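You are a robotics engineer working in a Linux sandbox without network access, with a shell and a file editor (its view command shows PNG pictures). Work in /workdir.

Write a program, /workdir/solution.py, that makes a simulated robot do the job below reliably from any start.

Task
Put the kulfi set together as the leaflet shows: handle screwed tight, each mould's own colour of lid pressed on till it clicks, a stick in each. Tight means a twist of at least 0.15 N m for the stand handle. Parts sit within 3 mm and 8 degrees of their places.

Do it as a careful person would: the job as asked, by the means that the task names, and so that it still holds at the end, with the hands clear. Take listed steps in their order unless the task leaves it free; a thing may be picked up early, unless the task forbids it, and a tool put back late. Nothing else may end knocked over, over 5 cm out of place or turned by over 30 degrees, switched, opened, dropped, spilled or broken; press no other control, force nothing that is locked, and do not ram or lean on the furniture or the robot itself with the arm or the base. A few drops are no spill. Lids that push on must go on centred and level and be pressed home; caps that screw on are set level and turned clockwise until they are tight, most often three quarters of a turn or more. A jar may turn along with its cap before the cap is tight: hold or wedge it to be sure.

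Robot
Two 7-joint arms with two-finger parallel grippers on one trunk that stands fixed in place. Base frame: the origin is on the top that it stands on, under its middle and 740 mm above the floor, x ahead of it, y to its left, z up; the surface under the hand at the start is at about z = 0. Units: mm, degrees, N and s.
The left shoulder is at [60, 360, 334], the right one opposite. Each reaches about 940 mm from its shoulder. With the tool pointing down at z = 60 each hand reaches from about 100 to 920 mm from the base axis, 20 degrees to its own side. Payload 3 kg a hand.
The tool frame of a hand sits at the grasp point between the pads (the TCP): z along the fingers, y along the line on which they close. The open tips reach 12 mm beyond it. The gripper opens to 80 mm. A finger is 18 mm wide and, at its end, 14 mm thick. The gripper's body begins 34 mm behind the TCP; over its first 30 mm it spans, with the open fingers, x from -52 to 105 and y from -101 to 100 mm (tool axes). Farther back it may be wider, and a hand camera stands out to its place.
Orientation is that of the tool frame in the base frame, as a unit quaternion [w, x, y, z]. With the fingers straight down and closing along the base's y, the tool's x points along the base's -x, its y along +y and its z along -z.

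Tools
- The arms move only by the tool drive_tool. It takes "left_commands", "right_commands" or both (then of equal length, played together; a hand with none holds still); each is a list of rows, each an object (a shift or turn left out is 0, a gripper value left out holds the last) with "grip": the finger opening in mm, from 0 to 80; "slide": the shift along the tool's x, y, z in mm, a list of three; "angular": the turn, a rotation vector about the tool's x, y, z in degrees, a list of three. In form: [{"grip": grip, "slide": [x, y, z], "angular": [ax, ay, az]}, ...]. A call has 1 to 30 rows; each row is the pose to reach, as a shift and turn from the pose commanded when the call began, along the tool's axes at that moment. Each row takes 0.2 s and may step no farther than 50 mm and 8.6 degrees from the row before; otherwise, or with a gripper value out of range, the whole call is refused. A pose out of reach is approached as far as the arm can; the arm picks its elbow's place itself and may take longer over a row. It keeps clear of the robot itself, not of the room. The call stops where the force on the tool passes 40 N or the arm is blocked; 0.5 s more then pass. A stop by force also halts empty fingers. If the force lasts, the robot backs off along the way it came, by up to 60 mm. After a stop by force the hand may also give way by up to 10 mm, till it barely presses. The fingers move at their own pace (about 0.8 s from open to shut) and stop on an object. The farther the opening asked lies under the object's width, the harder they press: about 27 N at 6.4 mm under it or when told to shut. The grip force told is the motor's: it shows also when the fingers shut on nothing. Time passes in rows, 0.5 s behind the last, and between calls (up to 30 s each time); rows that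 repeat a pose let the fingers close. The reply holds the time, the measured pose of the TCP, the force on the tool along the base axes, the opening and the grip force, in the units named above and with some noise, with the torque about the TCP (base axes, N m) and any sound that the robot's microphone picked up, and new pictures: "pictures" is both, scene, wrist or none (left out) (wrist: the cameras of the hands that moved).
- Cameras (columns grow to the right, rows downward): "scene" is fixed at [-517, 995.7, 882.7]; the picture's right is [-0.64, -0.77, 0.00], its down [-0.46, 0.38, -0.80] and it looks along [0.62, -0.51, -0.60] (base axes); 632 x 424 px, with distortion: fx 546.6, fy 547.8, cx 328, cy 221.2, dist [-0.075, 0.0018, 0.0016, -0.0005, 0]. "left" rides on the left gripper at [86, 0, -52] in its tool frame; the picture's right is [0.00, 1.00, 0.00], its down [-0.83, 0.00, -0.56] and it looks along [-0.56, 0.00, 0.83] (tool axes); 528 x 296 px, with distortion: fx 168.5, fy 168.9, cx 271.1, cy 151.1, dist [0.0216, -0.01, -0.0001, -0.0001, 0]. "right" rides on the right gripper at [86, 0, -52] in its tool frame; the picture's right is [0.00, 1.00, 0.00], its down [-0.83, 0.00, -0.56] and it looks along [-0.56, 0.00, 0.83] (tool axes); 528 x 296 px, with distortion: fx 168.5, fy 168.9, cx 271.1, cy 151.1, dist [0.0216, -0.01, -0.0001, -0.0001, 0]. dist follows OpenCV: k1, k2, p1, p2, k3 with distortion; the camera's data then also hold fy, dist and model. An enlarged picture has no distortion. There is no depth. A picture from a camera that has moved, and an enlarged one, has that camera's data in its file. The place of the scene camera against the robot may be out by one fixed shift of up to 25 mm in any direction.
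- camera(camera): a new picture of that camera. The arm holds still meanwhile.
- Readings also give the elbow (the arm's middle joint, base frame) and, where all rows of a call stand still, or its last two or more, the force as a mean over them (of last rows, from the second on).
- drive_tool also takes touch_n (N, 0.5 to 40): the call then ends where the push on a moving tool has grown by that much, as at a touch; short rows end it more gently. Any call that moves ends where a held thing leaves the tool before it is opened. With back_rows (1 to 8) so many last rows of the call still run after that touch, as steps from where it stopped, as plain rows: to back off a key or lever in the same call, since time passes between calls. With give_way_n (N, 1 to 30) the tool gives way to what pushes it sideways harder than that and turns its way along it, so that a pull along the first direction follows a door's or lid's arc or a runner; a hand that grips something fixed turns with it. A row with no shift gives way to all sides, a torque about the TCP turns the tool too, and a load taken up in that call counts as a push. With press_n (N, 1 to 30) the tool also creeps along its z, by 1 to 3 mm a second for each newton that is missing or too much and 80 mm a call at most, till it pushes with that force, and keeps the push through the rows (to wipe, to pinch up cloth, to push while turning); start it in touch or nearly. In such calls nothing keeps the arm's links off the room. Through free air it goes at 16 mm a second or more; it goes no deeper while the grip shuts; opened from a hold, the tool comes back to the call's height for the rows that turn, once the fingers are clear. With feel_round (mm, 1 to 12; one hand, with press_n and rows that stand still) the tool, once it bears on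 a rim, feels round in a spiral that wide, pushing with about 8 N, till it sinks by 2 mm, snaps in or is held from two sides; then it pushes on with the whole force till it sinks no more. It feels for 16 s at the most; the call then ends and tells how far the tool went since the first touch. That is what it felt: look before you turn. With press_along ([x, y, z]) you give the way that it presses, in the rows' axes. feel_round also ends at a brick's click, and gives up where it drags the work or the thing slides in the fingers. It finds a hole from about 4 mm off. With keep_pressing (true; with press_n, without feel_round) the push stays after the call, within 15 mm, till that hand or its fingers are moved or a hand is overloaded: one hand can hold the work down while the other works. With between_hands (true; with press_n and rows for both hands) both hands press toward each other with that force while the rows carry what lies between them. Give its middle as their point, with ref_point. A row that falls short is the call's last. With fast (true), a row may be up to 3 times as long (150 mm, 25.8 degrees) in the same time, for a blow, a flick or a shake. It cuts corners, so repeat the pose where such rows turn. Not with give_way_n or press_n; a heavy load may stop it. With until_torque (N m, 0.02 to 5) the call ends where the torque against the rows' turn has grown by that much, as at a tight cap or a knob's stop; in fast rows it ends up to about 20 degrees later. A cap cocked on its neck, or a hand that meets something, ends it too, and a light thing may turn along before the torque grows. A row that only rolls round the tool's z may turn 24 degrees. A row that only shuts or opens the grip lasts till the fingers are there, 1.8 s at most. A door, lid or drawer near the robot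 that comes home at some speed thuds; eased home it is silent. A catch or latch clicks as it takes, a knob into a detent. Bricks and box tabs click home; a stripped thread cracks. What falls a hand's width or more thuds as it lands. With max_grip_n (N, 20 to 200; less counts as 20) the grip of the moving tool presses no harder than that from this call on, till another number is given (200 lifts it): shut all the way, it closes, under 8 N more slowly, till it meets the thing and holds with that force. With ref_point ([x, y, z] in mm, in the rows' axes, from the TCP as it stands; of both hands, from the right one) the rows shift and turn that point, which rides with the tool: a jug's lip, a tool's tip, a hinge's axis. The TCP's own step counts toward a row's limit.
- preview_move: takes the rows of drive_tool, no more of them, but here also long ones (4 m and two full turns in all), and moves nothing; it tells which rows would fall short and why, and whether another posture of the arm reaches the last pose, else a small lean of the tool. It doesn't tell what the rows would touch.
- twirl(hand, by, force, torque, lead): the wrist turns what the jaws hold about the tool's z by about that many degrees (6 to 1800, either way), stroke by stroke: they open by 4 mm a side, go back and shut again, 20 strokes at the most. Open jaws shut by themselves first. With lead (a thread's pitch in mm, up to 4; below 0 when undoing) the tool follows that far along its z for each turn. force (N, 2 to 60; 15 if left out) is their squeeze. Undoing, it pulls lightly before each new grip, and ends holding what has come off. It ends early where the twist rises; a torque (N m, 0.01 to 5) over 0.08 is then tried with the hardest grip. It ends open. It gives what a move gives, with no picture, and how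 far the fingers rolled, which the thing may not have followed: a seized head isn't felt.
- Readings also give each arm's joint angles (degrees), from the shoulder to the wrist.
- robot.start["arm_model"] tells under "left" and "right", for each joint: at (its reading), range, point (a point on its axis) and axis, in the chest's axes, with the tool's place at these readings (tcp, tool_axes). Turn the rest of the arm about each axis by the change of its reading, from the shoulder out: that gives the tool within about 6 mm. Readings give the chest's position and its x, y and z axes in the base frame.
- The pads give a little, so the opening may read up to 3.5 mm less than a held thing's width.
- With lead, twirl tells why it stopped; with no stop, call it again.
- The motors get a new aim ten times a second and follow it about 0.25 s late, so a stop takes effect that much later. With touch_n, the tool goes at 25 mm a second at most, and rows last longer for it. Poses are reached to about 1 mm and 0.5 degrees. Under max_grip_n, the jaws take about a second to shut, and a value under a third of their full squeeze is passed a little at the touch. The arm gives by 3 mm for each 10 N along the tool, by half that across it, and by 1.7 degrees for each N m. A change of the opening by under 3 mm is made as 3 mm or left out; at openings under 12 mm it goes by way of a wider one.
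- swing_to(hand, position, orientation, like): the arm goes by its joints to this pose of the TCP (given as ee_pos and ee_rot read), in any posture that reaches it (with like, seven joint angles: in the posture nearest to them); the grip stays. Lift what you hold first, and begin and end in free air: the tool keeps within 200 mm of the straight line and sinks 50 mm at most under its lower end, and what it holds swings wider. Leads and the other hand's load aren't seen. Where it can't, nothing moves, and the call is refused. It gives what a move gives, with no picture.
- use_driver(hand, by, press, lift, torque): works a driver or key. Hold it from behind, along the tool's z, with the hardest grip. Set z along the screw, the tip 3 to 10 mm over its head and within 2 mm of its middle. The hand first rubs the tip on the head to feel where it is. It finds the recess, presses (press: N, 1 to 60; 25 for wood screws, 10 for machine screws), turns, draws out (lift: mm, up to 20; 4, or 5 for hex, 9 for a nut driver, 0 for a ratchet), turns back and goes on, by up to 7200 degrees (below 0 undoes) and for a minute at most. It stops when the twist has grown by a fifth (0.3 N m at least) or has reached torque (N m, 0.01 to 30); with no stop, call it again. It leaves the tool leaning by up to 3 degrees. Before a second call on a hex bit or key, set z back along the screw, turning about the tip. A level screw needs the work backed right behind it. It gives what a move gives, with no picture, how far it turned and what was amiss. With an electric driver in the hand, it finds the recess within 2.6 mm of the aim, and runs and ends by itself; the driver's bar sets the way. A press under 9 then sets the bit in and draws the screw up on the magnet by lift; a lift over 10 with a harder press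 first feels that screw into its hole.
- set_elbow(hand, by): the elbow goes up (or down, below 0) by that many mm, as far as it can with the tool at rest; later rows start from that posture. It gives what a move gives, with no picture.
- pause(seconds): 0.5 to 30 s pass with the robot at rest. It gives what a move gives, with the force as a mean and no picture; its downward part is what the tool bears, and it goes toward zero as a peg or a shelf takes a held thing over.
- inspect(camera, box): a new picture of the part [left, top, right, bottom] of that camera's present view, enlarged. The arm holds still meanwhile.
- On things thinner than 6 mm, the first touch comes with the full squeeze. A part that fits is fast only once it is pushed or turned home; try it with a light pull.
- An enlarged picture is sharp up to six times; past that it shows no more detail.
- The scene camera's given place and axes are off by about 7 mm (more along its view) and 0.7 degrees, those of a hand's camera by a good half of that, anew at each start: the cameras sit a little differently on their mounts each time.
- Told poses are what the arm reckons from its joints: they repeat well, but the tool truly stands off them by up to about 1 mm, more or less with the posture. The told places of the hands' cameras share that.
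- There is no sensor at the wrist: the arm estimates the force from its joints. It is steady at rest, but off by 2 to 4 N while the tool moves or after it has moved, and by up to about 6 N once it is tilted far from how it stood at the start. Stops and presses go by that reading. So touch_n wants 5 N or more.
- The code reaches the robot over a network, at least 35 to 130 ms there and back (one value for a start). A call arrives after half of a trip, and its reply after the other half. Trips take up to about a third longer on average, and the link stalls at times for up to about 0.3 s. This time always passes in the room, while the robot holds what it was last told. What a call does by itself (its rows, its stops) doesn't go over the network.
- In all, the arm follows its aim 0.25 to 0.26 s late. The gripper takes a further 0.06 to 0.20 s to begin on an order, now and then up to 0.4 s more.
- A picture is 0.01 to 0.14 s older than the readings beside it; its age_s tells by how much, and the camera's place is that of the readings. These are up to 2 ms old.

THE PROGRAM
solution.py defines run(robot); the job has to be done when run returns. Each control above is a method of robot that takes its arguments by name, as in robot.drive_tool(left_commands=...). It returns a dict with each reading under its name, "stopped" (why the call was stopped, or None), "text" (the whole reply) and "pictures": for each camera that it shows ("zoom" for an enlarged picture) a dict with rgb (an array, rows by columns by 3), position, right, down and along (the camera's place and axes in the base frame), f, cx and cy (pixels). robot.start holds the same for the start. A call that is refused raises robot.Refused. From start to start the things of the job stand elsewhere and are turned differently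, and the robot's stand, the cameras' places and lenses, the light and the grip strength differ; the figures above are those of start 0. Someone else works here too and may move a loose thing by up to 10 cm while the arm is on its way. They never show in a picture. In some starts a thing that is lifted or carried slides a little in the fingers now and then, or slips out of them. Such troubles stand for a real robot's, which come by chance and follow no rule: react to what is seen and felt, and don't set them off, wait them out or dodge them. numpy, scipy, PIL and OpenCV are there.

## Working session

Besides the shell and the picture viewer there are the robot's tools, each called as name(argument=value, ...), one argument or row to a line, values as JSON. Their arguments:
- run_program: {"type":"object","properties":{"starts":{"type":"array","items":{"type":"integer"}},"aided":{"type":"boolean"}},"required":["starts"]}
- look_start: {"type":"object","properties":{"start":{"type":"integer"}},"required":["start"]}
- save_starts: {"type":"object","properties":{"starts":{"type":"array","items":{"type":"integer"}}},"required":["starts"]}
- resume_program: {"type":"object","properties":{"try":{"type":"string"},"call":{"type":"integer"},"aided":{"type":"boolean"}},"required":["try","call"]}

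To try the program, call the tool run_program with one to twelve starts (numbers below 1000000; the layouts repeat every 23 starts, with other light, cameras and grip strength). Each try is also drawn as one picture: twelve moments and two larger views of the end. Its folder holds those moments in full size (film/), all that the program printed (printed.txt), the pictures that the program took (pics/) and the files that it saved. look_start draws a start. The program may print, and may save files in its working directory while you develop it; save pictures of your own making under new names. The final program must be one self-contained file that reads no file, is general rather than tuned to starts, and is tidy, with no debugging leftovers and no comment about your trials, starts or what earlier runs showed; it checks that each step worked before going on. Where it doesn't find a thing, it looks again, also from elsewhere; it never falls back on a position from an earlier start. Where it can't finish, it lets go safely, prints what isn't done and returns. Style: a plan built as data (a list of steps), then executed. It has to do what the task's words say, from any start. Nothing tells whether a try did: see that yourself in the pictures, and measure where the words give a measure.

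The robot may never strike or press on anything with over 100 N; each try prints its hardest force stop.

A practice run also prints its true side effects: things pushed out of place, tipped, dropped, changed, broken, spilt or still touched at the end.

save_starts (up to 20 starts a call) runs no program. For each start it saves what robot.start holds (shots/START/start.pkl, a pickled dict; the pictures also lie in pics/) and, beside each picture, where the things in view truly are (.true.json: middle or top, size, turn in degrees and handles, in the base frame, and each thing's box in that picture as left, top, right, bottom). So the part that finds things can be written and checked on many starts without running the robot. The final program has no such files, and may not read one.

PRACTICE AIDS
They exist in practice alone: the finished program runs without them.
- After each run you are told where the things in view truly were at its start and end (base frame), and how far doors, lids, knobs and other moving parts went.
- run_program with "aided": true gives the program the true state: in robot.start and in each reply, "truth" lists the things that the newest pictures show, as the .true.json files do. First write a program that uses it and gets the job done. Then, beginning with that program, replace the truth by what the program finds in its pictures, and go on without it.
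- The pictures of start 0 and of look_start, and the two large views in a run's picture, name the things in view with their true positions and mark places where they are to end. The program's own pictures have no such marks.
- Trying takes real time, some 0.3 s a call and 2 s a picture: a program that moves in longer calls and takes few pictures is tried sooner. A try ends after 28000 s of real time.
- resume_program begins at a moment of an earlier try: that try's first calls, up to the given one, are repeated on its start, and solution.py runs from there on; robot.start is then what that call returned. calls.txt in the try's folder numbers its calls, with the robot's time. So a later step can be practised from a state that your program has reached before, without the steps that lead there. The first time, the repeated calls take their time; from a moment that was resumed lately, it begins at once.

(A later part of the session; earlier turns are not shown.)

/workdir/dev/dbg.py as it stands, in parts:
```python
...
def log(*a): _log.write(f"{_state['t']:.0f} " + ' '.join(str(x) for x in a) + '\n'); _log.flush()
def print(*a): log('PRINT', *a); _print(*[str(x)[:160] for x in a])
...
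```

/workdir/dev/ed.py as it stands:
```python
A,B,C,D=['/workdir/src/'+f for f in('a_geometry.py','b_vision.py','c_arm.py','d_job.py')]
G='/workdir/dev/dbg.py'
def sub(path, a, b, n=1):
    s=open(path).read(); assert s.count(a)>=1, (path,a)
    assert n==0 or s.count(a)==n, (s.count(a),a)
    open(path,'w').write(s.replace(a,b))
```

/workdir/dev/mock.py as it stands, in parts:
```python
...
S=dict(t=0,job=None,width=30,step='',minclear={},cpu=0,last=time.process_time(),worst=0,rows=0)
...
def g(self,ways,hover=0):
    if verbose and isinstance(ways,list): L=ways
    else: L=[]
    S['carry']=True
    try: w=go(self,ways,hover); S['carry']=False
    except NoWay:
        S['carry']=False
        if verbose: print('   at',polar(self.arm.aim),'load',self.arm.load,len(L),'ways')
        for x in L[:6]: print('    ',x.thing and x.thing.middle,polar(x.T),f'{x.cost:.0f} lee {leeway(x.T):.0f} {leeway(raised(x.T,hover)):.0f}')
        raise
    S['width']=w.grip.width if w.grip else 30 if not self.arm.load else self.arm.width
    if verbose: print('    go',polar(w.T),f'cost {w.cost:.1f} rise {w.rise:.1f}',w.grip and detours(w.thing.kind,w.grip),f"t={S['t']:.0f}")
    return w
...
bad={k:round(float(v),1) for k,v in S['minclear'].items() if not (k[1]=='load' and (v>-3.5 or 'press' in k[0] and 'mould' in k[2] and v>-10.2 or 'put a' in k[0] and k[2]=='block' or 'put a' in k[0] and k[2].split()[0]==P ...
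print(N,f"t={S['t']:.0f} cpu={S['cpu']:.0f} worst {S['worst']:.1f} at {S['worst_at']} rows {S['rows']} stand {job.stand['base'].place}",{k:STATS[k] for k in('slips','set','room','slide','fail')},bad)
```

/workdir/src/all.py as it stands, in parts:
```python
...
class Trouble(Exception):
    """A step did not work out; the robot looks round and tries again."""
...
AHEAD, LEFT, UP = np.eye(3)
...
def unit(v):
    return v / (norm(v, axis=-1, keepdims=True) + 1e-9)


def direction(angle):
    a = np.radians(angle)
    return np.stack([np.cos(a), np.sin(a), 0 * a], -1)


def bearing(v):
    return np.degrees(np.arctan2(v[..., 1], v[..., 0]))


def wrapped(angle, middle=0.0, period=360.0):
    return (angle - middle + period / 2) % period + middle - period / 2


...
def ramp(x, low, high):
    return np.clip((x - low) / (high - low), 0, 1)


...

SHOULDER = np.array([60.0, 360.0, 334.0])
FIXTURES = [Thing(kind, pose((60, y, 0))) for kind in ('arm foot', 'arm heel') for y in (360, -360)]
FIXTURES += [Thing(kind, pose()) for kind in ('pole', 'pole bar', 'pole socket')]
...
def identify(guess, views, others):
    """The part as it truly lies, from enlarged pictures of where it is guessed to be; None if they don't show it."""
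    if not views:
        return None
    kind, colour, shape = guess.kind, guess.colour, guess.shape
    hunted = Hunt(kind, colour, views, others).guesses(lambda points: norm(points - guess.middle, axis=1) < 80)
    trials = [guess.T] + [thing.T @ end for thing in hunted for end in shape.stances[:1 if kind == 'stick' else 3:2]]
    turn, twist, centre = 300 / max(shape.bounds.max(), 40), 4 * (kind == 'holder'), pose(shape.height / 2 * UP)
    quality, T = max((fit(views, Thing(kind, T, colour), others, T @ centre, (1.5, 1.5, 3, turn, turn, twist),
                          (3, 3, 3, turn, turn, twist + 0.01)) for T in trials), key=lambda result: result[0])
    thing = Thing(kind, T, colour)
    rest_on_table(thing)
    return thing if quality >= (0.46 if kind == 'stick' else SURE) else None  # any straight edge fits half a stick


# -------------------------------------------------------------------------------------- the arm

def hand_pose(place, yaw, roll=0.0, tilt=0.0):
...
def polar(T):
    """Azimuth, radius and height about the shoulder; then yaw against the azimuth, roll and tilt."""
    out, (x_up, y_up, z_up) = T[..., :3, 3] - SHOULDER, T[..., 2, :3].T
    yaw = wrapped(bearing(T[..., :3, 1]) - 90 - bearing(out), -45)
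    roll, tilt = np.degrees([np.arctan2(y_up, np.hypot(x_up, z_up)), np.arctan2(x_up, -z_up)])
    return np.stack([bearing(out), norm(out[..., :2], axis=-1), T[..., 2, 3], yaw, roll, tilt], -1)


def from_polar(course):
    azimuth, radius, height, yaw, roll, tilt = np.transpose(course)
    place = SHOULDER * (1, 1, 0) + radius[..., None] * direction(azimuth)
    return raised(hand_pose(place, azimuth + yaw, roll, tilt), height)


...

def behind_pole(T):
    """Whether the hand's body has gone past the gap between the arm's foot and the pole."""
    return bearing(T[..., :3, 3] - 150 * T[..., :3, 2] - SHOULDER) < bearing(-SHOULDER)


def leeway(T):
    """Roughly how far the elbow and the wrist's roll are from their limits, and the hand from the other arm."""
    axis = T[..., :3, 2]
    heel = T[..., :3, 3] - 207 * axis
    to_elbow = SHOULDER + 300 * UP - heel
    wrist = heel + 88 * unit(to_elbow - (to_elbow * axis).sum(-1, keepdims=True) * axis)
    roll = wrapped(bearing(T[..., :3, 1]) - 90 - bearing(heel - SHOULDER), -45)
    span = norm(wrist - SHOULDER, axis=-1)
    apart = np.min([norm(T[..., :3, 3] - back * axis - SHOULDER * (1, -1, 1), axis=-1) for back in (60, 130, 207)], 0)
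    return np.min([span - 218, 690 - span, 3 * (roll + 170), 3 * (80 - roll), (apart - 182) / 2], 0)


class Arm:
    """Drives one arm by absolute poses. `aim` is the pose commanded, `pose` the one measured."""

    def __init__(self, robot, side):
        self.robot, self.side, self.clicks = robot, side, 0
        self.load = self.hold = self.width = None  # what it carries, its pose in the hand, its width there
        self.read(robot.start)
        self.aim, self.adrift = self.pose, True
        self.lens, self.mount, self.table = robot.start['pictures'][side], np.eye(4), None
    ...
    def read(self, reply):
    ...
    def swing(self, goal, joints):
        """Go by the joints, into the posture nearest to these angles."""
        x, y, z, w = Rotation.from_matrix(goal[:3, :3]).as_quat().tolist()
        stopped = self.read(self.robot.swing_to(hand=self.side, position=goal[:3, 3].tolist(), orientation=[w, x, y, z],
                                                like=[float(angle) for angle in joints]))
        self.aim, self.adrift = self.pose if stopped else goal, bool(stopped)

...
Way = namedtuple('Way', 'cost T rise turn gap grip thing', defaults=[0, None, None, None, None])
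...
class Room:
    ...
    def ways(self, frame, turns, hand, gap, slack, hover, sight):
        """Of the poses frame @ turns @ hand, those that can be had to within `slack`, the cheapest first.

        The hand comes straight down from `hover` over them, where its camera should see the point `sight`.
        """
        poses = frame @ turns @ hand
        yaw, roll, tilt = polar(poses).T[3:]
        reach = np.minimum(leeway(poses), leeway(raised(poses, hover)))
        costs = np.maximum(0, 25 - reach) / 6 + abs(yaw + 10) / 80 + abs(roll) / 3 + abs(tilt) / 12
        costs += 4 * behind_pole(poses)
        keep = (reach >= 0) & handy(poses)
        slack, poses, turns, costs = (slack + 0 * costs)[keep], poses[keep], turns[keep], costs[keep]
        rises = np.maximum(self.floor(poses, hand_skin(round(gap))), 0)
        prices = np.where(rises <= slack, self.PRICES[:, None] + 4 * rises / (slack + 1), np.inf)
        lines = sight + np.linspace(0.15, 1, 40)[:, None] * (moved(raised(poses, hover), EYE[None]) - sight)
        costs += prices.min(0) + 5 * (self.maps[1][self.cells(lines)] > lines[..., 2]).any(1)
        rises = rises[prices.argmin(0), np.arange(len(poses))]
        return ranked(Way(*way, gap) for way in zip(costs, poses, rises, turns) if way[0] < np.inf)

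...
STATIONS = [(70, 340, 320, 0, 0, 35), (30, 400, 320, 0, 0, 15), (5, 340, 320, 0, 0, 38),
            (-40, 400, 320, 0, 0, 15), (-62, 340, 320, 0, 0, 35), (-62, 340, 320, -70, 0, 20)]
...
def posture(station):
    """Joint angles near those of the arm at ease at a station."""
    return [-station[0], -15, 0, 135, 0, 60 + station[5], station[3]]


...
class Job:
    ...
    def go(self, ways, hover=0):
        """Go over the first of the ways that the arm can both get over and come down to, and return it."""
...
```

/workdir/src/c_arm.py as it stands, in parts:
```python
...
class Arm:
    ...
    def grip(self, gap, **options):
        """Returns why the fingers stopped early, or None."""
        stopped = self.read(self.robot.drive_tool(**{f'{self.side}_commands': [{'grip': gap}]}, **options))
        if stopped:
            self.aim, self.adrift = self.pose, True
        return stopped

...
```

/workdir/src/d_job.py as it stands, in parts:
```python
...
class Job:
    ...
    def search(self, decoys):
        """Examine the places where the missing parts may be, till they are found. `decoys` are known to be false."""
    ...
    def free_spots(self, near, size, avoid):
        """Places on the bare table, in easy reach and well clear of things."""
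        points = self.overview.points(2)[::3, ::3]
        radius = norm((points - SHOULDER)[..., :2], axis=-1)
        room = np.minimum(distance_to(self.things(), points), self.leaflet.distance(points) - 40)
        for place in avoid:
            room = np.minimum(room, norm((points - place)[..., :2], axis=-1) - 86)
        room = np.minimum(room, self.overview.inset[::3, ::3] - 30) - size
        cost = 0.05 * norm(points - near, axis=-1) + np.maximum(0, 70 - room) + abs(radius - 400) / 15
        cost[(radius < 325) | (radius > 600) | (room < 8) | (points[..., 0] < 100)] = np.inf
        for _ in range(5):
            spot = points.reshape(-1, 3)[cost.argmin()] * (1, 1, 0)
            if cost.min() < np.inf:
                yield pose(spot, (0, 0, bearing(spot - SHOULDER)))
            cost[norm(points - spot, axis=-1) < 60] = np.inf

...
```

```bash
cd /workdir && grep -h PRINT runs/03[2-7]_*/log.txt | sed -E 's/^[0-9]+ PRINT [^:]*: //; s/(pink|green|yellow) //; s/stopped in row [0-9]+ .left hand.: //' | cut -c1-70 | sort | uniq -c | sort -rn; grep -l "could not look" runs/03[2-7]_*/log.txt; python3 - <<'EOF'
import re,glob,numpy as np
R=[]
for f in glob.glob('/workdir/runs/03[2-7]_*/log.txt'):
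    for l in open(f):
        m=re.search(r' go \[(.*?)\].*q=\[(.*?)\] e(\d+)',l)
        if m: R.append((f.split('/')[-2],l.split()[0],[int(x) for x in m[1].split()],[int(x) for x in m[2].split()]))
print(len(R)); 
odd=[r for r in R if abs(r[3][4])>90 or r[3][5]<8 or abs(r[3][0])>140 or abs(r[3][2])>150]
print(len(odd),len({r[0] for r in odd}))
for r in odd[:60]: print(*r)
EOF
```

```text
     28 the arm stopped: the held thing left the tool; the commanded pose is n
     12 there is no way there
      4 the arm could not look round
      3 the mould cannot be brought to its place
      3 the lid is not where it was
      3 the arm stopped: fell short
      2 the stand is not where it was
      2 the fingers missed the lid
      2 1271 PRINT there is no way there
      1 the stick is not in its place
      1 the mould is not where it was
      1 the mould does not stay put in the fingers
      1 the mould does not go into its place
      1 the holder is not where it was
      1 the fingers missed the stick
      1 the fingers missed the holder
      1 the fingers met something over the stick
      1 stand a mould in seat 6; press a pink lid on mould 1; press a green li
      1 put a stick in lid 5; put a stick in lid 6; take the hand clear
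      1 969 PRINT The kulfi set is put together.
      1 947 PRINT The kulfi set is put together.
      1 1692 PRINT The kulfi set is put together.
      1 1663 PRINT The kulfi set is put together.
      1 1556 PRINT The kulfi set is put together.
      1 1378 PRINT The kulfi set is put together.
      1 1344 PRINT The kulfi set is put together.
      1 1326 PRINT The kulfi set is put together.
      1 1278 PRINT The kulfi set is put together.
      1 1276 PRINT The kulfi set is put together.
      1 1263 PRINT The kulfi set is put together.
      1 1254 PRINT The kulfi set is put together.
      1 1237 PRINT The kulfi set is put together.
      1 1229 PRINT The kulfi set is put together.
      1 1216 PRINT The kulfi set is put together.
      1 1210 PRINT The kulfi set is put together.
      1 12 PRINT The kulfi set is put together.
      1 1186 PRINT The kulfi set is put together.
      1 1177 PRINT The kulfi set is put together.
      1 1170 PRINT The kulfi set is put together.
      1 1167 PRINT The kulfi set is put together.
      1 1160 PRINT The kulfi set is put together.
      1 1147 PRINT The kulfi set is put together.
      1 1130 PRINT The kulfi set is put together.
      1 1126 PRINT The kulfi set is put together.
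      1 1118 PRINT The kulfi set is put together.
      1 1097 PRINT The kulfi set is put together.
      1 1084 PRINT The kulfi set is put together.
      1 1081 PRINT The kulfi set is put together.
      1 1064 PRINT The kulfi set is put together.
      1 1057 PRINT The kulfi set is put together.
      1 1050 PRINT The kulfi set is put together.
      1 1033 PRINT The kulfi set is put together.
      1 1032 PRINT The kulfi set is put together.
      1 1029 PRINT The kulfi set is put together.
      1 1012 PRINT The kulfi set is put together.
      1 1002 PRINT The kulfi set is put together.
      1 1001 PRINT The kulfi set is put together.
runs/033_start26/log.txt
runs/035_start46/log.txt
runs/037_start83/log.txt
runs/037_start84/log.txt
3644
63 22
035_start46 634 [34, 398, 85, -12, -1, -53] [-30, 1, -7, 161, 159, 35, -171]
035_start46 695 [66, 404, 85, -66, 0, -35] [-159, 27, 82, 158, 38, 13, -116]
035_start46 745 [66, 403, 84, -7, 0, -36] [-141, -31, 90, 158, 128, 26, -106]
035_start46 761 [12, 324, 90, 1, 0, -36] [-50, -35, 66, 172, 126, 16, -90]
035_start46 1222 [12, 324, 114, 96, 0, 45] [-158, 44, 120, 165, 10, 49, 75]
032_start33 501 [31, 416, 84, -7, 0, -18] [-44, -2, 20, 162, 32, 1, -32]
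032_start33 548 [-49, 396, 16, -12, 0, 35] [-101, -29, 153, 130, 8, 60, -16]
032_start33 606 [-50, 390, 16, -12, 0, 9] [-108, -16, 160, 150, 11, 24, -19]
032_start33 811 [-50, 402, 15, -18, 0, -27] [10, 30, 33, 163, 4, -32, -35]
032_start33 1283 [-2, 385, 115, -46, 0, -54] [-29, -26, 18, 166, 91, 51, -130]
037_start82 152 [28, 399, 85, -24, 0, -54] [-21, 2, -13, 161, 140, 40, -165]
037_start82 429 [-2, 300, 80, -118, 0, -18] [-145, 19, 136, 167, 2, 38, -128]
034_start36 223 [28, 398, 86, -30, 1, -54] [15, 2, -50, 161, 132, 41, -163]
034_start36 1663 [30, 400, 320, 0, 0, 15] [-141, 35, 119, 134, -26, 82, 24]
034_start40 644 [30, 226, 84, -6, 0, 27] [-149, 41, 110, 166, -40, 70, 28]
034_start40 682 [-70, 637, 25, -2, 0, 0] [-86, -39, 154, 106, 25, 41, -18]
037_start83 769 [-62, 399, 16, 48, 0, -19] [86, 27, -3, 142, 104, -17, -36]
037_start83 781 [-62, 399, 25, -26, 0, 0] [41, 29, 27, 123, 156, -33, -182]
037_start83 801 [-62, 399, 26, -42, 0, -2] [35, 34, 34, 125, 142, -30, -186]
037_start57 923 [-67, 399, 17, -12, 0, 26] [-85, -24, 156, 137, 7, 48, -15]
034_start43 609 [53, 323, 84, -5, 0, -36] [-66, -13, 19, 164, 160, 9, -157]
034_start43 650 [-65, 484, 25, 5, 0, 0] [-86, -19, 154, 140, 21, 24, -10]
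035_start75 513 [30, 219, 84, -138, 0, -36] [-161, 41, 105, 167, -23, 63, -130]
035_start75 699 [-68, 538, 25, -4, 0, 0] [-82, -26, 152, 128, 25, 31, -22]
033_start26 392 [40, 488, 80, -16, 0, 9] [-152, -30, 113, 132, 34, 51, -39]
033_start26 414 [70, 340, 320, 0, 0, 35] [-143, -34, 65, 132, 18, 100, -24]
033_start26 542 [46, 479, 84, -48, -1, -33] [-85, 30, 19, 127, -122, -25, 56]
034_start54 611 [-67, 397, 84, -12, 0, -53] [-46, 73, 67, 160, -164, 33, 76]
034_start54 665 [44, 253, 80, -8, 0, 27] [-154, 38, 104, 161, -40, 69, 27]
033_start29 482 [30, 222, 84, -138, 0, -36] [-160, 40, 105, 167, -22, 63, -131]
033_start29 497 [-18, 388, 91, -42, 0, -36] [-103, 32, 107, 172, 8, -2, -67]
033_start29 514 [14, 294, 80, -2, 0, 9] [-150, 24, 127, 168, -31, 42, 20]
035_start45 426 [41, 376, 80, 7, 0, -9] [-151, 30, 97, 160, -67, 32, 54]
033_start28 580 [54, 346, 84, -6, 0, 18] [-155, 23, 98, 152, -30, 55, 18]
033_start28 602 [70, 340, 320, 0, 0, 35] [-164, 55, 109, 130, -30, 108, 40]
033_start28 684 [59, 401, 84, -12, 0, -53] [37, 36, -82, 164, 155, 48, -132]
033_start28 715 [-24, 342, 86, 20, 0, -9] [161, 30, -123, 169, 46, 29, -9]
034_start37 603 [5, 226, 84, -125, 0, -36] [-155, 26, 128, 170, 3, 55, -142]
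034_start37 621 [-28, 366, 89, -29, 0, -36] [-78, 43, 111, 169, 72, -23, -108]
034_start37 641 [36, 129, 84, 0, 0, 54] [-150, 32, 103, 167, -24, 83, 25]
037_start107 1073 [-35, 337, 114, -72, 0, -18] [-128, 35, 154, 166, 5, 42, -82]
037_start107 1091 [-88, 591, 108, -13, 0, -27] [46, 21, 36, 134, -33, 4, 9]
033_start24 460 [64, 471, 80, -16, 0, -18] [-61, 6, 2, 152, 35, 6, -46]
033_start24 649 [-59, 530, 25, -13, 0, 0] [-92, -25, 153, 130, 24, 29, -30]
037_start84 1002 [-87, 558, 109, -16, 0, -27] [37, 18, 43, 141, -28, 1, 1]
037_start84 1022 [-35, 330, 116, -79, 0, -27] [-134, 34, 156, 166, 20, 46, -102]
037_start84 1104 [-88, 591, 109, -4, 0, -36] [65, 21, 31, 135, 46, -14, -49]
037_start84 1126 [-43, 353, 116, 55, 0, -36] [156, 25, -94, 142, 160, -32, -88]
035_start61 534 [24, 145, 84, 12, 0, 54] [-146, 22, 108, 165, -13, 78, 20]
035_start49 586 [66, 314, 84, -6, 0, -36] [-64, -14, 1, 165, 163, 8, -166]
035_start49 599 [67, 400, 83, -24, 0, -35] [-163, -14, 102, 156, 124, 26, -133]
035_start49 610 [67, 399, 84, -12, 0, -36] [-141, -36, 88, 161, 124, 34, -104]
035_start49 623 [67, 400, 82, -24, 0, -35] [-153, -39, 96, 160, 123, 46, -116]
035_start49 634 [67, 399, 84, -10, 0, -36] [-141, -39, 89, 161, 125, 35, -101]
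032_start34 336 [2, 646, 80, -14, 0, -9] [-158, -30, 155, 112, 26, 34, -32]
032_start34 490 [18, 533, 80, -6, 0, -27] [-31, 15, 19, 144, 37, -7, -40]
032_start34 656 [-74, 402, 15, -60, 0, -28] [10, 33, 60, 153, 59, -2, -130]
032_start34 735 [-69, 254, 17, 21, 0, 27] [152, -18, -96, 164, -18, 43, 29]
032_start34 751 [-68, 400, 15, 30, 0, 26] [164, -73, -108, 133, -62, 74, 67]
032_start34 764 [-67, 399, 25, -6, 0, 0] [162, -40, -106, 150, -69, 42, 41]
```

```bash
cd /workdir && cat > dev/tbend.py <<'EOF'
import re,glob,sys; sys.path.insert(0,'/workdir/src')
from all import *
def wrist_of(T):
    axis = T[..., :3, 2]
    heel = T[..., :3, 3] - 207 * axis
    to_elbow = SHOULDER + 300 * UP - heel
    return heel + 88 * unit(to_elbow - (to_elbow * axis).sum(-1, keepdims=True) * axis)
def bend(T):
    out = wrist_of(T) - SHOULDER
    span = norm(out, axis=-1)
    pitch = np.arcsin(out[..., 2] / span) - np.arccos(np.clip((span ** 2 + 47600) / (786 * span), -1, 1)) - 0.21
    inward = np.sin(pitch)[..., None] * direction(bearing(out)) - np.cos(pitch)[..., None] * UP
    return np.degrees(np.arcsin((inward * T[..., :3, 2]).sum(-1))), span
R=[]
for f in glob.glob('/workdir/runs/03[2-7]_*/log.txt'):
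    for l in open(f):
        m=re.search(r' go \[(.*?)\].*q=\[(.*?)\] e(\d+)',l)
        if m:
            p=np.array(m[1].split(),float); q=np.array(m[2].split(),float)
            if p[2]<150: p[2]+=60
            R.append((*bend(from_polar(p)),*p,*q,f.split('/')[-2]))
A=np.array([r[:-1] for r in R]); b=A[:,0]; q=A[:,8:]
for lo,hi in ((-90,-20),(-20,-5),(-5,5),(5,12),(12,20),(20,30),(30,45),(45,60),(60,90)):
    k=(b>=lo)&(b<hi); 
    if k.any(): print(lo,hi,k.sum(),'median q6',np.median(q[k,5]),'flipped',(abs(q[k,4])>90).sum(),'twisted',(abs(q[k,2])>80).sum())
for lo,hi in ((200,230),(230,250),(250,280),(280,320),(320,400),(400,700)):
    k=(A[:,1]>=lo)&(A[:,1]<hi); print('span',lo,hi,k.sum(),'flipped',(abs(q[k,4])>90).sum(),'twisted',(abs(q[k,2])>80).sum())
EOF
python3 dev/tbend.py
```

```text
-90 -20 9 median q6 35.0 flipped 8 twisted 4
-20 -5 11 median q6 8.0 flipped 7 twisted 4
-5 5 17 median q6 8.0 flipped 2 twisted 2
5 12 26 median q6 18.5 flipped 1 twisted 7
12 20 223 median q6 18.0 flipped 2 twisted 28
20 30 708 median q6 31.0 flipped 0 twisted 58
30 45 1247 median q6 37.0 flipped 0 twisted 97
45 60 451 median q6 51.0 flipped 0 twisted 36
60 90 952 median q6 76.0 flipped 0 twisted 24
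span 200 230 40 flipped 0 twisted 5
span 230 250 274 flipped 7 twisted 26
span 250 280 541 flipped 9 twisted 36
span 280 320 1080 flipped 3 twisted 36
span 320 400 804 flipped 1 twisted 106
span 400 700 905 flipped 0 twisted 51
```

```bash
cd /workdir && python3 - <<'EOF'
import sys; sys.path.insert(0,'dev')
from ed import *
s=open(C).read()
a=s.index('def leeway(T):'); b=s.index('class Arm:')
s=s[:a]+'''def behind_fingers(T, distance):
    return T[..., :3, 3] - distance * T[..., :3, 2]


def shoulder_to_wrist(T):
    """Roughly where the wrist is, with the elbow up. It stands off the hand's axis."""
    axis, heel = T[..., :3, 2], behind_fingers(T, 207) - SHOULDER
    to_elbow = 300 * UP - heel
    return heel + 88 * unit(to_elbow - (to_elbow * axis).sum(-1, keepdims=True) * axis)


def wrist_bend(T):
    """Roughly how far the hand is bent inward from the forearm. Below zero the wrist tends to flip over."""
    wrist = shoulder_to_wrist(T)
    span = norm(wrist, axis=-1, keepdims=True)
    corner = np.arccos(np.clip((span ** 2 + FOREARM ** 2 - UPPER_ARM ** 2) / (2 * span * FOREARM), -1, 1))
    slope = np.arcsin(wrist[..., 2:] / span) - corner - np.radians(12)
    inward = np.sin(slope) * direction(bearing(wrist)) - np.cos(slope) * UP
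    return np.degrees(np.arcsin((inward * T[..., :3, 2]).sum(-1)))


def leeway(T):
    """Roughly how far the elbow and the wrist's roll are from their limits, and the hand from the other arm."""
    span = norm(shoulder_to_wrist(T), axis=-1)
    roll = wrapped(bearing(T[..., :3, 1]) - 90 - bearing(behind_fingers(T, 207) - SHOULDER), -45)
    apart = np.min([norm(behind_fingers(T, back) - SHOULDER * (1, -1, 1), axis=-1) for back in (60, 130, 207)], 0)
    return np.min([span - 218, 690 - span, 3 * (roll + 170), 3 * (80 - roll), (apart - 182) / 2], 0)


'''+s[b:]
# move behind_fingers ahead of behind_pole
bf='''def behind_fingers(T, distance):
    return T[..., :3, 3] - distance * T[..., :3, 2]


'''
s=s.replace(bf,'').replace('def behind_pole(T):',bf+'def behind_pole(T):')
s=s.replace("bearing(T[..., :3, 3] - 150 * T[..., :3, 2] - SHOULDER)","bearing(behind_fingers(T, 150) - SHOULDER)")
s=s.replace("        costs += 4 * behind_pole(poses)\n","        costs += 4 * behind_pole(poses) + 8 * ramp(wrist_bend(poses), 10, -10)\n")
open(C,'w').write(s)
sub(A,"SHOULDER = np.array([60.0, 360.0, 334.0])\n","SHOULDER, UPPER_ARM, FOREARM = np.array([60.0, 360.0, 334.0]), 327, 393\n")
sub(D,'''        if not views:
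            nearest = min(stations, key=lambda station: norm((from_polar(station) - arm.aim)[:3, 3]))
            arm.swing(from_polar(nearest), posture(nearest))
            raise Trouble('the arm could not look round')
        return views
''','''        if not views:
            self.swing_free()
            raise Trouble('the arm could not look round')
        return views

    def swing_free(self):
        """Rise, with the hand at any slant that allows it, then go by the joints to the nearest station."""
        arm = self.arm
        azimuth, radius, _, yaw, _, _ = polar(arm.aim)
        slants = itertools.product((340, 260), (max(radius, 400), 520), (yaw, 0), (0, -25, -45))
        with contextlib.suppress(NoWay):
            self.go(Way(0, from_polar((azimuth, r, z, turn, 0, tilt))) for z, r, turn, tilt in slants)
        nearest = min(STATIONS, key=lambda station: norm((from_polar(station) - arm.aim)[:3, 3]))
        arm.swing(from_polar(nearest), posture(nearest))
''')
EOF
dev/build 99; grep -n "behind_fingers" src/all.py | head; python3 - <<'EOF'
import sys; sys.path.insert(0,'/workdir/src')
from all import *
for p in ((0,400,20,0,0,0),(0,400,20,48,0,-19),(0,400,85,-12,0,-53),(0,400,85,-120,0,-53),(0,700,25,0,0,0)):
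    T=from_polar(p); print(p, round(float(wrist_bend(T))), round(float(leeway(T))), wrist_bend(np.array([T,T])).shape)
EOF
```

```text
1834 src/all.py
748:def behind_fingers(T, distance):
754:    return bearing(behind_fingers(T, 150) - SHOULDER) < bearing(-SHOULDER)
759:    axis, heel = T[..., :3, 2], behind_fingers(T, 207) - SHOULDER
777:    roll = wrapped(bearing(T[..., :3, 1]) - 90 - bearing(behind_fingers(T, 207) - SHOULDER), -45)
778:    apart = np.min([norm(behind_fingers(T, back) - SHOULDER * (1, -1, 1), axis=-1) for back in (60, 130, 207)], 0)
(0, 400, 20, 0, 0, 0) 6 112 (2,)
(0, 400, 20, 48, 0, -19) -12 72 (2,)
(0, 400, 85, -12, 0, -53) -41 68 (2,)
(0, 400, 85, -120, 0, -53) 51 100 (2,)
(0, 700, 25, 0, 0, 0) 41 70 (2,)
```

```bash
cd /workdir && python3 - <<'EOF'
import sys; sys.path.insert(0,'dev')
from ed import *
sub(D,"abs(radius - 400) / 15","abs(radius - 440) / 15")
sub('/workdir/dev/mock.py',"    S['width']=w.grip.width","    STATS['bent']+=wrist_bend(w.T)<-3\n    S['width']=w.grip.width")
sub('/workdir/dev/mock.py',"'slide','fail')}","'slide','fail','bent')}")
EOF
dev/build 99; time TAIL=4 dev/mockall 0 0 1 2 3 4 5 6 7 8 9 10 11 | cut -c1-260
```

```text
1834 src/all.py
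0 t=951 cpu=33 worst 5.5 at calibrate the camera rows 2986 stand [426. 408.   0.] {'slips': 0, 'set': 1, 'room': 0, 'slide': 2, 'fail': 0, 'bent': np.int64(0)} {}
1 t=952 cpu=34 worst 5.6 at calibrate the camera rows 2984 stand [414. 450.   0.] {'slips': 0, 'set': 1, 'room': 0, 'slide': 2, 'fail': 0, 'bent': np.int64(0)} {}
2 t=1011 cpu=36 worst 5.3 at calibrate the camera rows 3193 stand [414. 204.   0.] {'slips': 0, 'set': 3, 'room': 0, 'slide': 1, 'fail': 0, 'bent': np.int64(0)} {}
3 t=975 cpu=35 worst 5.3 at calibrate the camera rows 3050 stand [408. 480.   0.] {'slips': 0, 'set': 2, 'room': 0, 'slide': 2, 'fail': 0, 'bent': np.int64(0)} {}
4 t=973 cpu=34 worst 4.9 at calibrate the camera rows 3044 stand [426. 480.   0.] {'slips': 0, 'set': 2, 'room': 0, 'slide': 2, 'fail': 0, 'bent': np.int64(0)} {}
5 t=934 cpu=34 worst 5.0 at calibrate the camera rows 2905 stand [420. 252.   0.] {'slips': 0, 'set': 1, 'room': 0, 'slide': 2, 'fail': 0, 'bent': np.int64(0)} {}
6 t=955 cpu=34 worst 5.4 at calibrate the camera rows 2956 stand [408. 192.   0.] {'slips': 0, 'set': 2, 'room': 0, 'slide': 2, 'fail': 0, 'bent': np.int64(0)} {}
7 t=958 cpu=35 worst 5.7 at calibrate the camera rows 2972 stand [402. 192.   0.] {'slips': 0, 'set': 3, 'room': 0, 'slide': 2, 'fail': 0, 'bent': np.int64(0)} {}
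8 t=904 cpu=31 worst 5.3 at calibrate the camera rows 2819 stand [390. 156.   0.] {'slips': 0, 'set': 1, 'room': 0, 'slide': 1, 'fail': 0, 'bent': np.int64(0)} {}
9 t=956 cpu=35 worst 5.7 at calibrate the camera rows 2955 stand [408. 228.   0.] {'slips': 0, 'set': 2, 'room': 0, 'slide': 2, 'fail': 0, 'bent': np.int64(0)} {}
10 t=1061 cpu=42 worst 6.4 at calibrate the camera rows 3357 stand [432. 258.   0.] {'slips': 0, 'set': 4, 'room': 0, 'slide': 1, 'fail': 0, 'bent': np.int64(0)} {}
11 t=998 cpu=38 worst 5.8 at calibrate the camera rows 3128 stand [444. 330.   0.] {'slips': 0, 'set': 3, 'room': 0, 'slide': 1, 'fail': 0, 'bent': np.int64(1)} {}
real	6m17.568s
user	12m4.684s
sys	0m9.367s
```

```bash
cd /workdir && time TAIL=4 dev/mockall 0 12 13 14 15 16 17 18 19 20 21 22 | cut -c1-260
```

```text
12 t=1019 cpu=32 worst 4.4 at calibrate the camera rows 3180 stand [426. 414.   0.] {'slips': 0, 'set': 4, 'room': 0, 'slide': 2, 'fail': 0, 'bent': np.int64(0)} {}
13 t=971 cpu=32 worst 4.8 at calibrate the camera rows 3015 stand [378. 138.   0.] {'slips': 0, 'set': 4, 'room': 0, 'slide': 1, 'fail': 0, 'bent': np.int64(0)} {}
14 t=928 cpu=34 worst 5.6 at calibrate the camera rows 2879 stand [384. 144.   0.] {'slips': 0, 'set': 2, 'room': 0, 'slide': 1, 'fail': 0, 'bent': np.int64(0)} {}
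15 t=934 cpu=33 worst 5.1 at calibrate the camera rows 2918 stand [378. 138.   0.] {'slips': 0, 'set': 2, 'room': 0, 'slide': 1, 'fail': 0, 'bent': np.int64(0)} {}
16 t=971 cpu=35 worst 5.4 at calibrate the camera rows 3029 stand [426. 456.   0.] {'slips': 0, 'set': 2, 'room': 0, 'slide': 2, 'fail': 0, 'bent': np.int64(1)} {}
17 t=930 cpu=35 worst 5.3 at calibrate the camera rows 2877 stand [360. 114.   0.] {'slips': 0, 'set': 2, 'room': 0, 'slide': 1, 'fail': 0, 'bent': np.int64(0)} {}
18 t=976 cpu=35 worst 5.1 at calibrate the camera rows 3049 stand [426. 462.   0.] {'slips': 0, 'set': 2, 'room': 0, 'slide': 2, 'fail': 0, 'bent': np.int64(0)} {}
19 t=908 cpu=34 worst 5.5 at calibrate the camera rows 2825 stand [366. 126.   0.] {'slips': 0, 'set': 1, 'room': 0, 'slide': 1, 'fail': 0, 'bent': np.int64(0)} {}
20 t=951 cpu=37 worst 5.8 at calibrate the camera rows 2969 stand [408. 492.   0.] {'slips': 0, 'set': 1, 'room': 0, 'slide': 2, 'fail': 0, 'bent': np.int64(0)} {}
21 t=939 cpu=36 worst 6.0 at calibrate the camera rows 2915 stand [420. 264.   0.] {'slips': 0, 'set': 2, 'room': 0, 'slide': 1, 'fail': 0, 'bent': np.int64(0)} {}
22 t=925 cpu=35 worst 5.3 at calibrate the camera rows 2852 stand [414. 210.   0.] {'slips': 0, 'set': 1, 'room': 0, 'slide': 2, 'fail': 0, 'bent': np.int64(0)} {}
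real	5m56.379s
user	10m41.037s
sys	0m9.960s
```

```bash
cd /workdir && dev/lg 037_start84 640 660 190; echo; dev/lg 037_start56 1225 1500 190 | grep -v -E "preview| go " ; echo; grep -E "stop.*(40|force on)" runs/037_start5[56]/log.txt | cut -c1-260
```

```text
641 #375 stop row 14: z 108.4 F [-1.1, 0.2, 0.5] gap 12.9
641 descend 1.0
643 #376 stop row 8: ['heard: snap'] z 107.0 F [-1.0, -0.6, -0.2] gap 12.9
646 STEP #378 press a yellow lid on mould 3 cpu 44
651 go [-51 621 25 -9 0 0] cost 184.2 e550
652 fit58 #384 yellow lid q=0.71 d=[-0.3 2.1 0.3] [0 0 0.] 
657 descend -1.5
659 PRINT press a yellow lid on mould 3: the fingers missed the yellow lid

1228 #728 stop row 20: the held thing left the tool z 136.0 F [0.0, 0.7, -1.4] gap 0.8
1228 PRINT put a stick in lid 5: the arm stopped: stopped in row 20 (left hand): the held thing left the tool
1253 check_stock 4 missing {('stick', 'wood'): 1} l-(614,-47) bw(-9,149) bw(441,274)
1268 fit119 #755 block q=0.66 d=[-3.3 2.1 0.1] [0 0 -0.5] 
1287 fit120 #765 stick q=0.64 d=[-0.2 -0.6 -2.6] [0.3 0.1 0 ] 
1287 fit121 #765 stick q=0.66 d=[-0.6 0.9 0.4] [-0.7 -0.4 0 ] 
1287 identify2 stick [283 203 5] lean 91 3 views -> stick [285 203 3] lean 90
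1294 fit122 #768 holder q=0.71 d=[0.3 0 0.1] [0 0 0.1] 
1294 STEP #768 put a stick in lid 5 cpu 103
1302 fit123 #772 stick q=0.75 d=[1.8 0.8 0 ] [0 0 -0.2] 
1306 #774 stop row 9: the force on the tool passed its limit at 40 N (the readings are from after the stop); the commanded pose is now z 15.1 F [0.1, -0.1, -0.8] gap 19.7
1306 descend -0.3
1309 take_hold stick [287 204 3] lean 90 gap 4.9 moves 1
1321 #782 stop row 16: z 16.3 F [-0.2, 0.0, 0.9] gap 4.9
1321 descend 0.4
1324 set_down stick [303 99 3] lean 90
1327 fit124 #788 stick q=0.69 d=[-1 0.3 0 ] [0 0 0.2] 
1331 descend -0.4
1334 take_hold stick [302 99 3] lean 90 gap 4.9 moves 0
1342 fit125 #796 green lid q=0.84 d=[-0.5 2.8 -0.2] [-0.1 0 0 ] 
1352 descend 17.4
1354 fit126 #803 stick q=0.57 d=[0.4 0.3 -0.5] [2.9 0.2 0 ] 
1354 STEP #803 put a stick in lid 6 cpu 106
1367 fit127 #808 block q=0.99 d=[1.9 -0.5 0 ] [0 0 -0.2] 
1374 descend -1.7
1377 take_hold stick [39 219 69] lean 0 gap 5.4 moves 0
1384 fit128 #816 yellow lid q=0.00 d=[0 0 -0.] [0 0 -0.] 
1384 fit129 #817 holder q=0.46 d=[-0.2 -0.8 0 ] [0 0 -0.3] 
1395 descend 10.5
1397 fit130 #824 stick q=0.57 d=[-3.3 1.2 0.3] [2.9 2.3 0 ] 
1397 PRINT put a stick in lid 6: the stick is not in its place
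1419 check_stock 5 missing {('stick', 'wood'): 1} l-(614,-47) bw(-11,151) bw(441,273)
1436 fit131 #850 block q=0.65 d=[-1.1 0.1 -0.1] [0 0 -0.2] 
1462 fit132 #861 stick q=0.06 d=[0 -1.7 -0.7] [0.6 -0.5 0 ] 
1462 identify3 stick [73 212 111] lean 37 3 views -> None
1486 fit133 #869 stick q=0.03 d=[1.7 -0.7 0.4] [-0.9 -1.3 0 ] 
1486 fit134 #869 stick q=0.23 d=[1.9 0.2 -0.2] [-0.1 -0.1 0 ] 
1486 fit135 #869 stick q=0.27 d=[-1.1 -0.5 0 ] [0.2 0.4 0 ] 
1486 fit136 #869 stick q=0.00 d=[0 0 -0.] [0 0 0.] 
1486 fit137 #869 stick q=0.24 d=[-1.3 0.4 0 ] [-0.5 0.5 0 ] 
1486 identify4 stick [35 194 71] lean 48 2 views -> None

runs/037_start55/log.txt:807   #483 stop row 12: the force on the tool passed its limit at 40 N (the readings are from after the stop); the commanded pose is now [] z 25.6 F [-0.9, 0.1, 2.8] gap 25.5
runs/037_start56/log.txt:1306   #774 stop row 9: the force on the tool passed its limit at 40 N (the readings are from after the stop); the commanded pose is now  [] z 15.1 F [0.1, -0.1, -0.8] gap 19.7
```

```bash
cd /workdir && dev/lg 037_start56 1354 1560 190 | grep -v -E "preview" | tail -32; dev/lg 037_start84 659 740 150 | grep -v " go "; dev/sf.py v/a.png 2 640 037_start56:128,130 2>&1 | tail -2 || python3 dev/sf.py v/a.png 2 640 037_start56:128,130
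```

```text
1462 identify3 stick [73 212 111] lean 37 3 views -> None
1474 go [-82 230 175 34 0 45] cost 4.3 e659
1486 go [-115 231 175 -34 0 45] cost 8.1 e652
1486 fit133 #869 stick q=0.03 d=[1.7 -0.7 0.4] [-0.9 -1.3 0 ] 
1486 fit134 #869 stick q=0.23 d=[1.9 0.2 -0.2] [-0.1 -0.1 0 ] 
1486 fit135 #869 stick q=0.27 d=[-1.1 -0.5 0 ] [0.2 0.4 0 ] 
1486 fit136 #869 stick q=0.00 d=[0 0 -0.] [0 0 0.] 
1486 fit137 #869 stick q=0.24 d=[-1.3 0.4 0 ] [-0.5 0.5 0 ] 
1486 identify4 stick [35 194 71] lean 48 2 views -> None
1498 go [-18 328 207 31 0 0] cost 0.5 e652
1501 go [-16 326 207 0 0 0] cost 0.1 e652
1504 go [-14 332 207 -52 0 0] cost 0.5 e653
1508 go [-15 349 207 -127 0 0] cost 1.5 e652
1508 fit138 #882 stick q=0.72 d=[-0.4 -0.6 -0.3] [0.2 -0.5 0 ] 
1508 fit139 #882 stick q=0.41 d=[0 1.2 0 ] [0.7 -1.3 0 ] 
1508 fit140 #882 stick q=0.41 d=[-0.4 -0.5 0 ] [0.8 -0.2 0 ] 
1508 fit141 #882 stick q=0.20 d=[1.8 1.2 2.7] [-0.4 -2.4 0 ] 
1508 identify5 stick [387 264 75] lean 0 4 views -> stick [386 263 74] lean 1
1516 go [-13 386 161 0 0 0] cost 5.4 rise 6.4 e659
1516 fit142 #885 holder q=0.64 d=[0.1 1 0 ] [0 0 0.2] 
1516 STEP #885 put a stick in lid 6 cpu 121
1520 go [-17 340 116 -9 0 0] cost 16.2 rise 9.5 e659
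1524 fit143 #889 stick q=0.75 d=[-0.3 -0.2 0 ] [0 0 -0.2] 
1531 descend -1.7
1534 take_hold stick [386 263 74] lean 1 gap 5.4 moves 0
1540 go [-16 340 125 10 0 0] cost 1.1 rise 9.8 e648
1540 fit144 #897 yellow lid q=0.71 d=[-0.9 -0.8 -0.1] [0 0 -0.] 
1550 descend 10.3
1552 fit145 #904 stick q=0.65 d=[-1 -0.1 -0.3] [0.5 0.7 0 ] 
1552 STEP #904 take the hand clear cpu 123
1556 go [30 400 320 0 0 15] cost 0.0 e658
1556 PRINT The kulfi set is put together.
659 PRINT press a yellow lid on mould 3: the fingers missed the yellow lid
683 check_stock 2 missing {('lid', 'yellow'): 1} l-(709,229) bw(102,-150) bw(370,133) ly(351,-9) lp(267,9) lg(423,-21)
708 fit59 #425 yellow lid q=0.49 d=[2.7 3 -3.5] [-9 -8.3 0 ] 
708 fit60 #425 yellow lid q=0.33 d=[0.1 0.1 -4.3] [2.5 -10.1 0 ] 
708 fit61 #425 yellow lid q=0.21 d=[0.9 0.2 3.3] [5.5 6.2 0 ] 
708 fit62 #425 yellow lid q=0.71 d=[0 0.9 -2.8] [-14.6 -4.4 0 ] 
708 fit63 #425 yellow lid q=0.25 d=[-1.7 1.7 4.3] [-0.8 -4.6 0 ] 
708 fit64 #425 yellow lid q=0.24 d=[0.4 -0.6 0.5] [-5.6 -2.5 0 ] 
708 fit65 #425 yellow lid q=0.45 d=[0 -1 0.2] [-3.7 -14.1 0 ] 
708 identify0 yellow lid [496 -149 16] lean 13 4 views -> yellow lid [498 -154 10] lean 0
720 fit66 #428 holder q=0.69 d=[-0.1 0 0 ] [0 0 -0.] 
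720 STEP #428 press a yellow lid on mould 3 cpu 56
726 fit67 #433 yellow lid q=0.72 d=[0.1 -0.4 0.3] [0 0 -0.] 
731 descend 0.4
734 take_hold yellow lid [498 -154 10] lean 0 gap 12.5 moves 0
739 fit68 #441 yellow lid q=0.61 d=[-0.6 -0.2 1.3] [-0.3 1.1 0 ] 
739 fit69 #442 yellow mould q=0.77 d=[-0.3 -0.1 0.2] [0 0 -0.] 
bash: line 278: dev/sf.py: Permission denied
```

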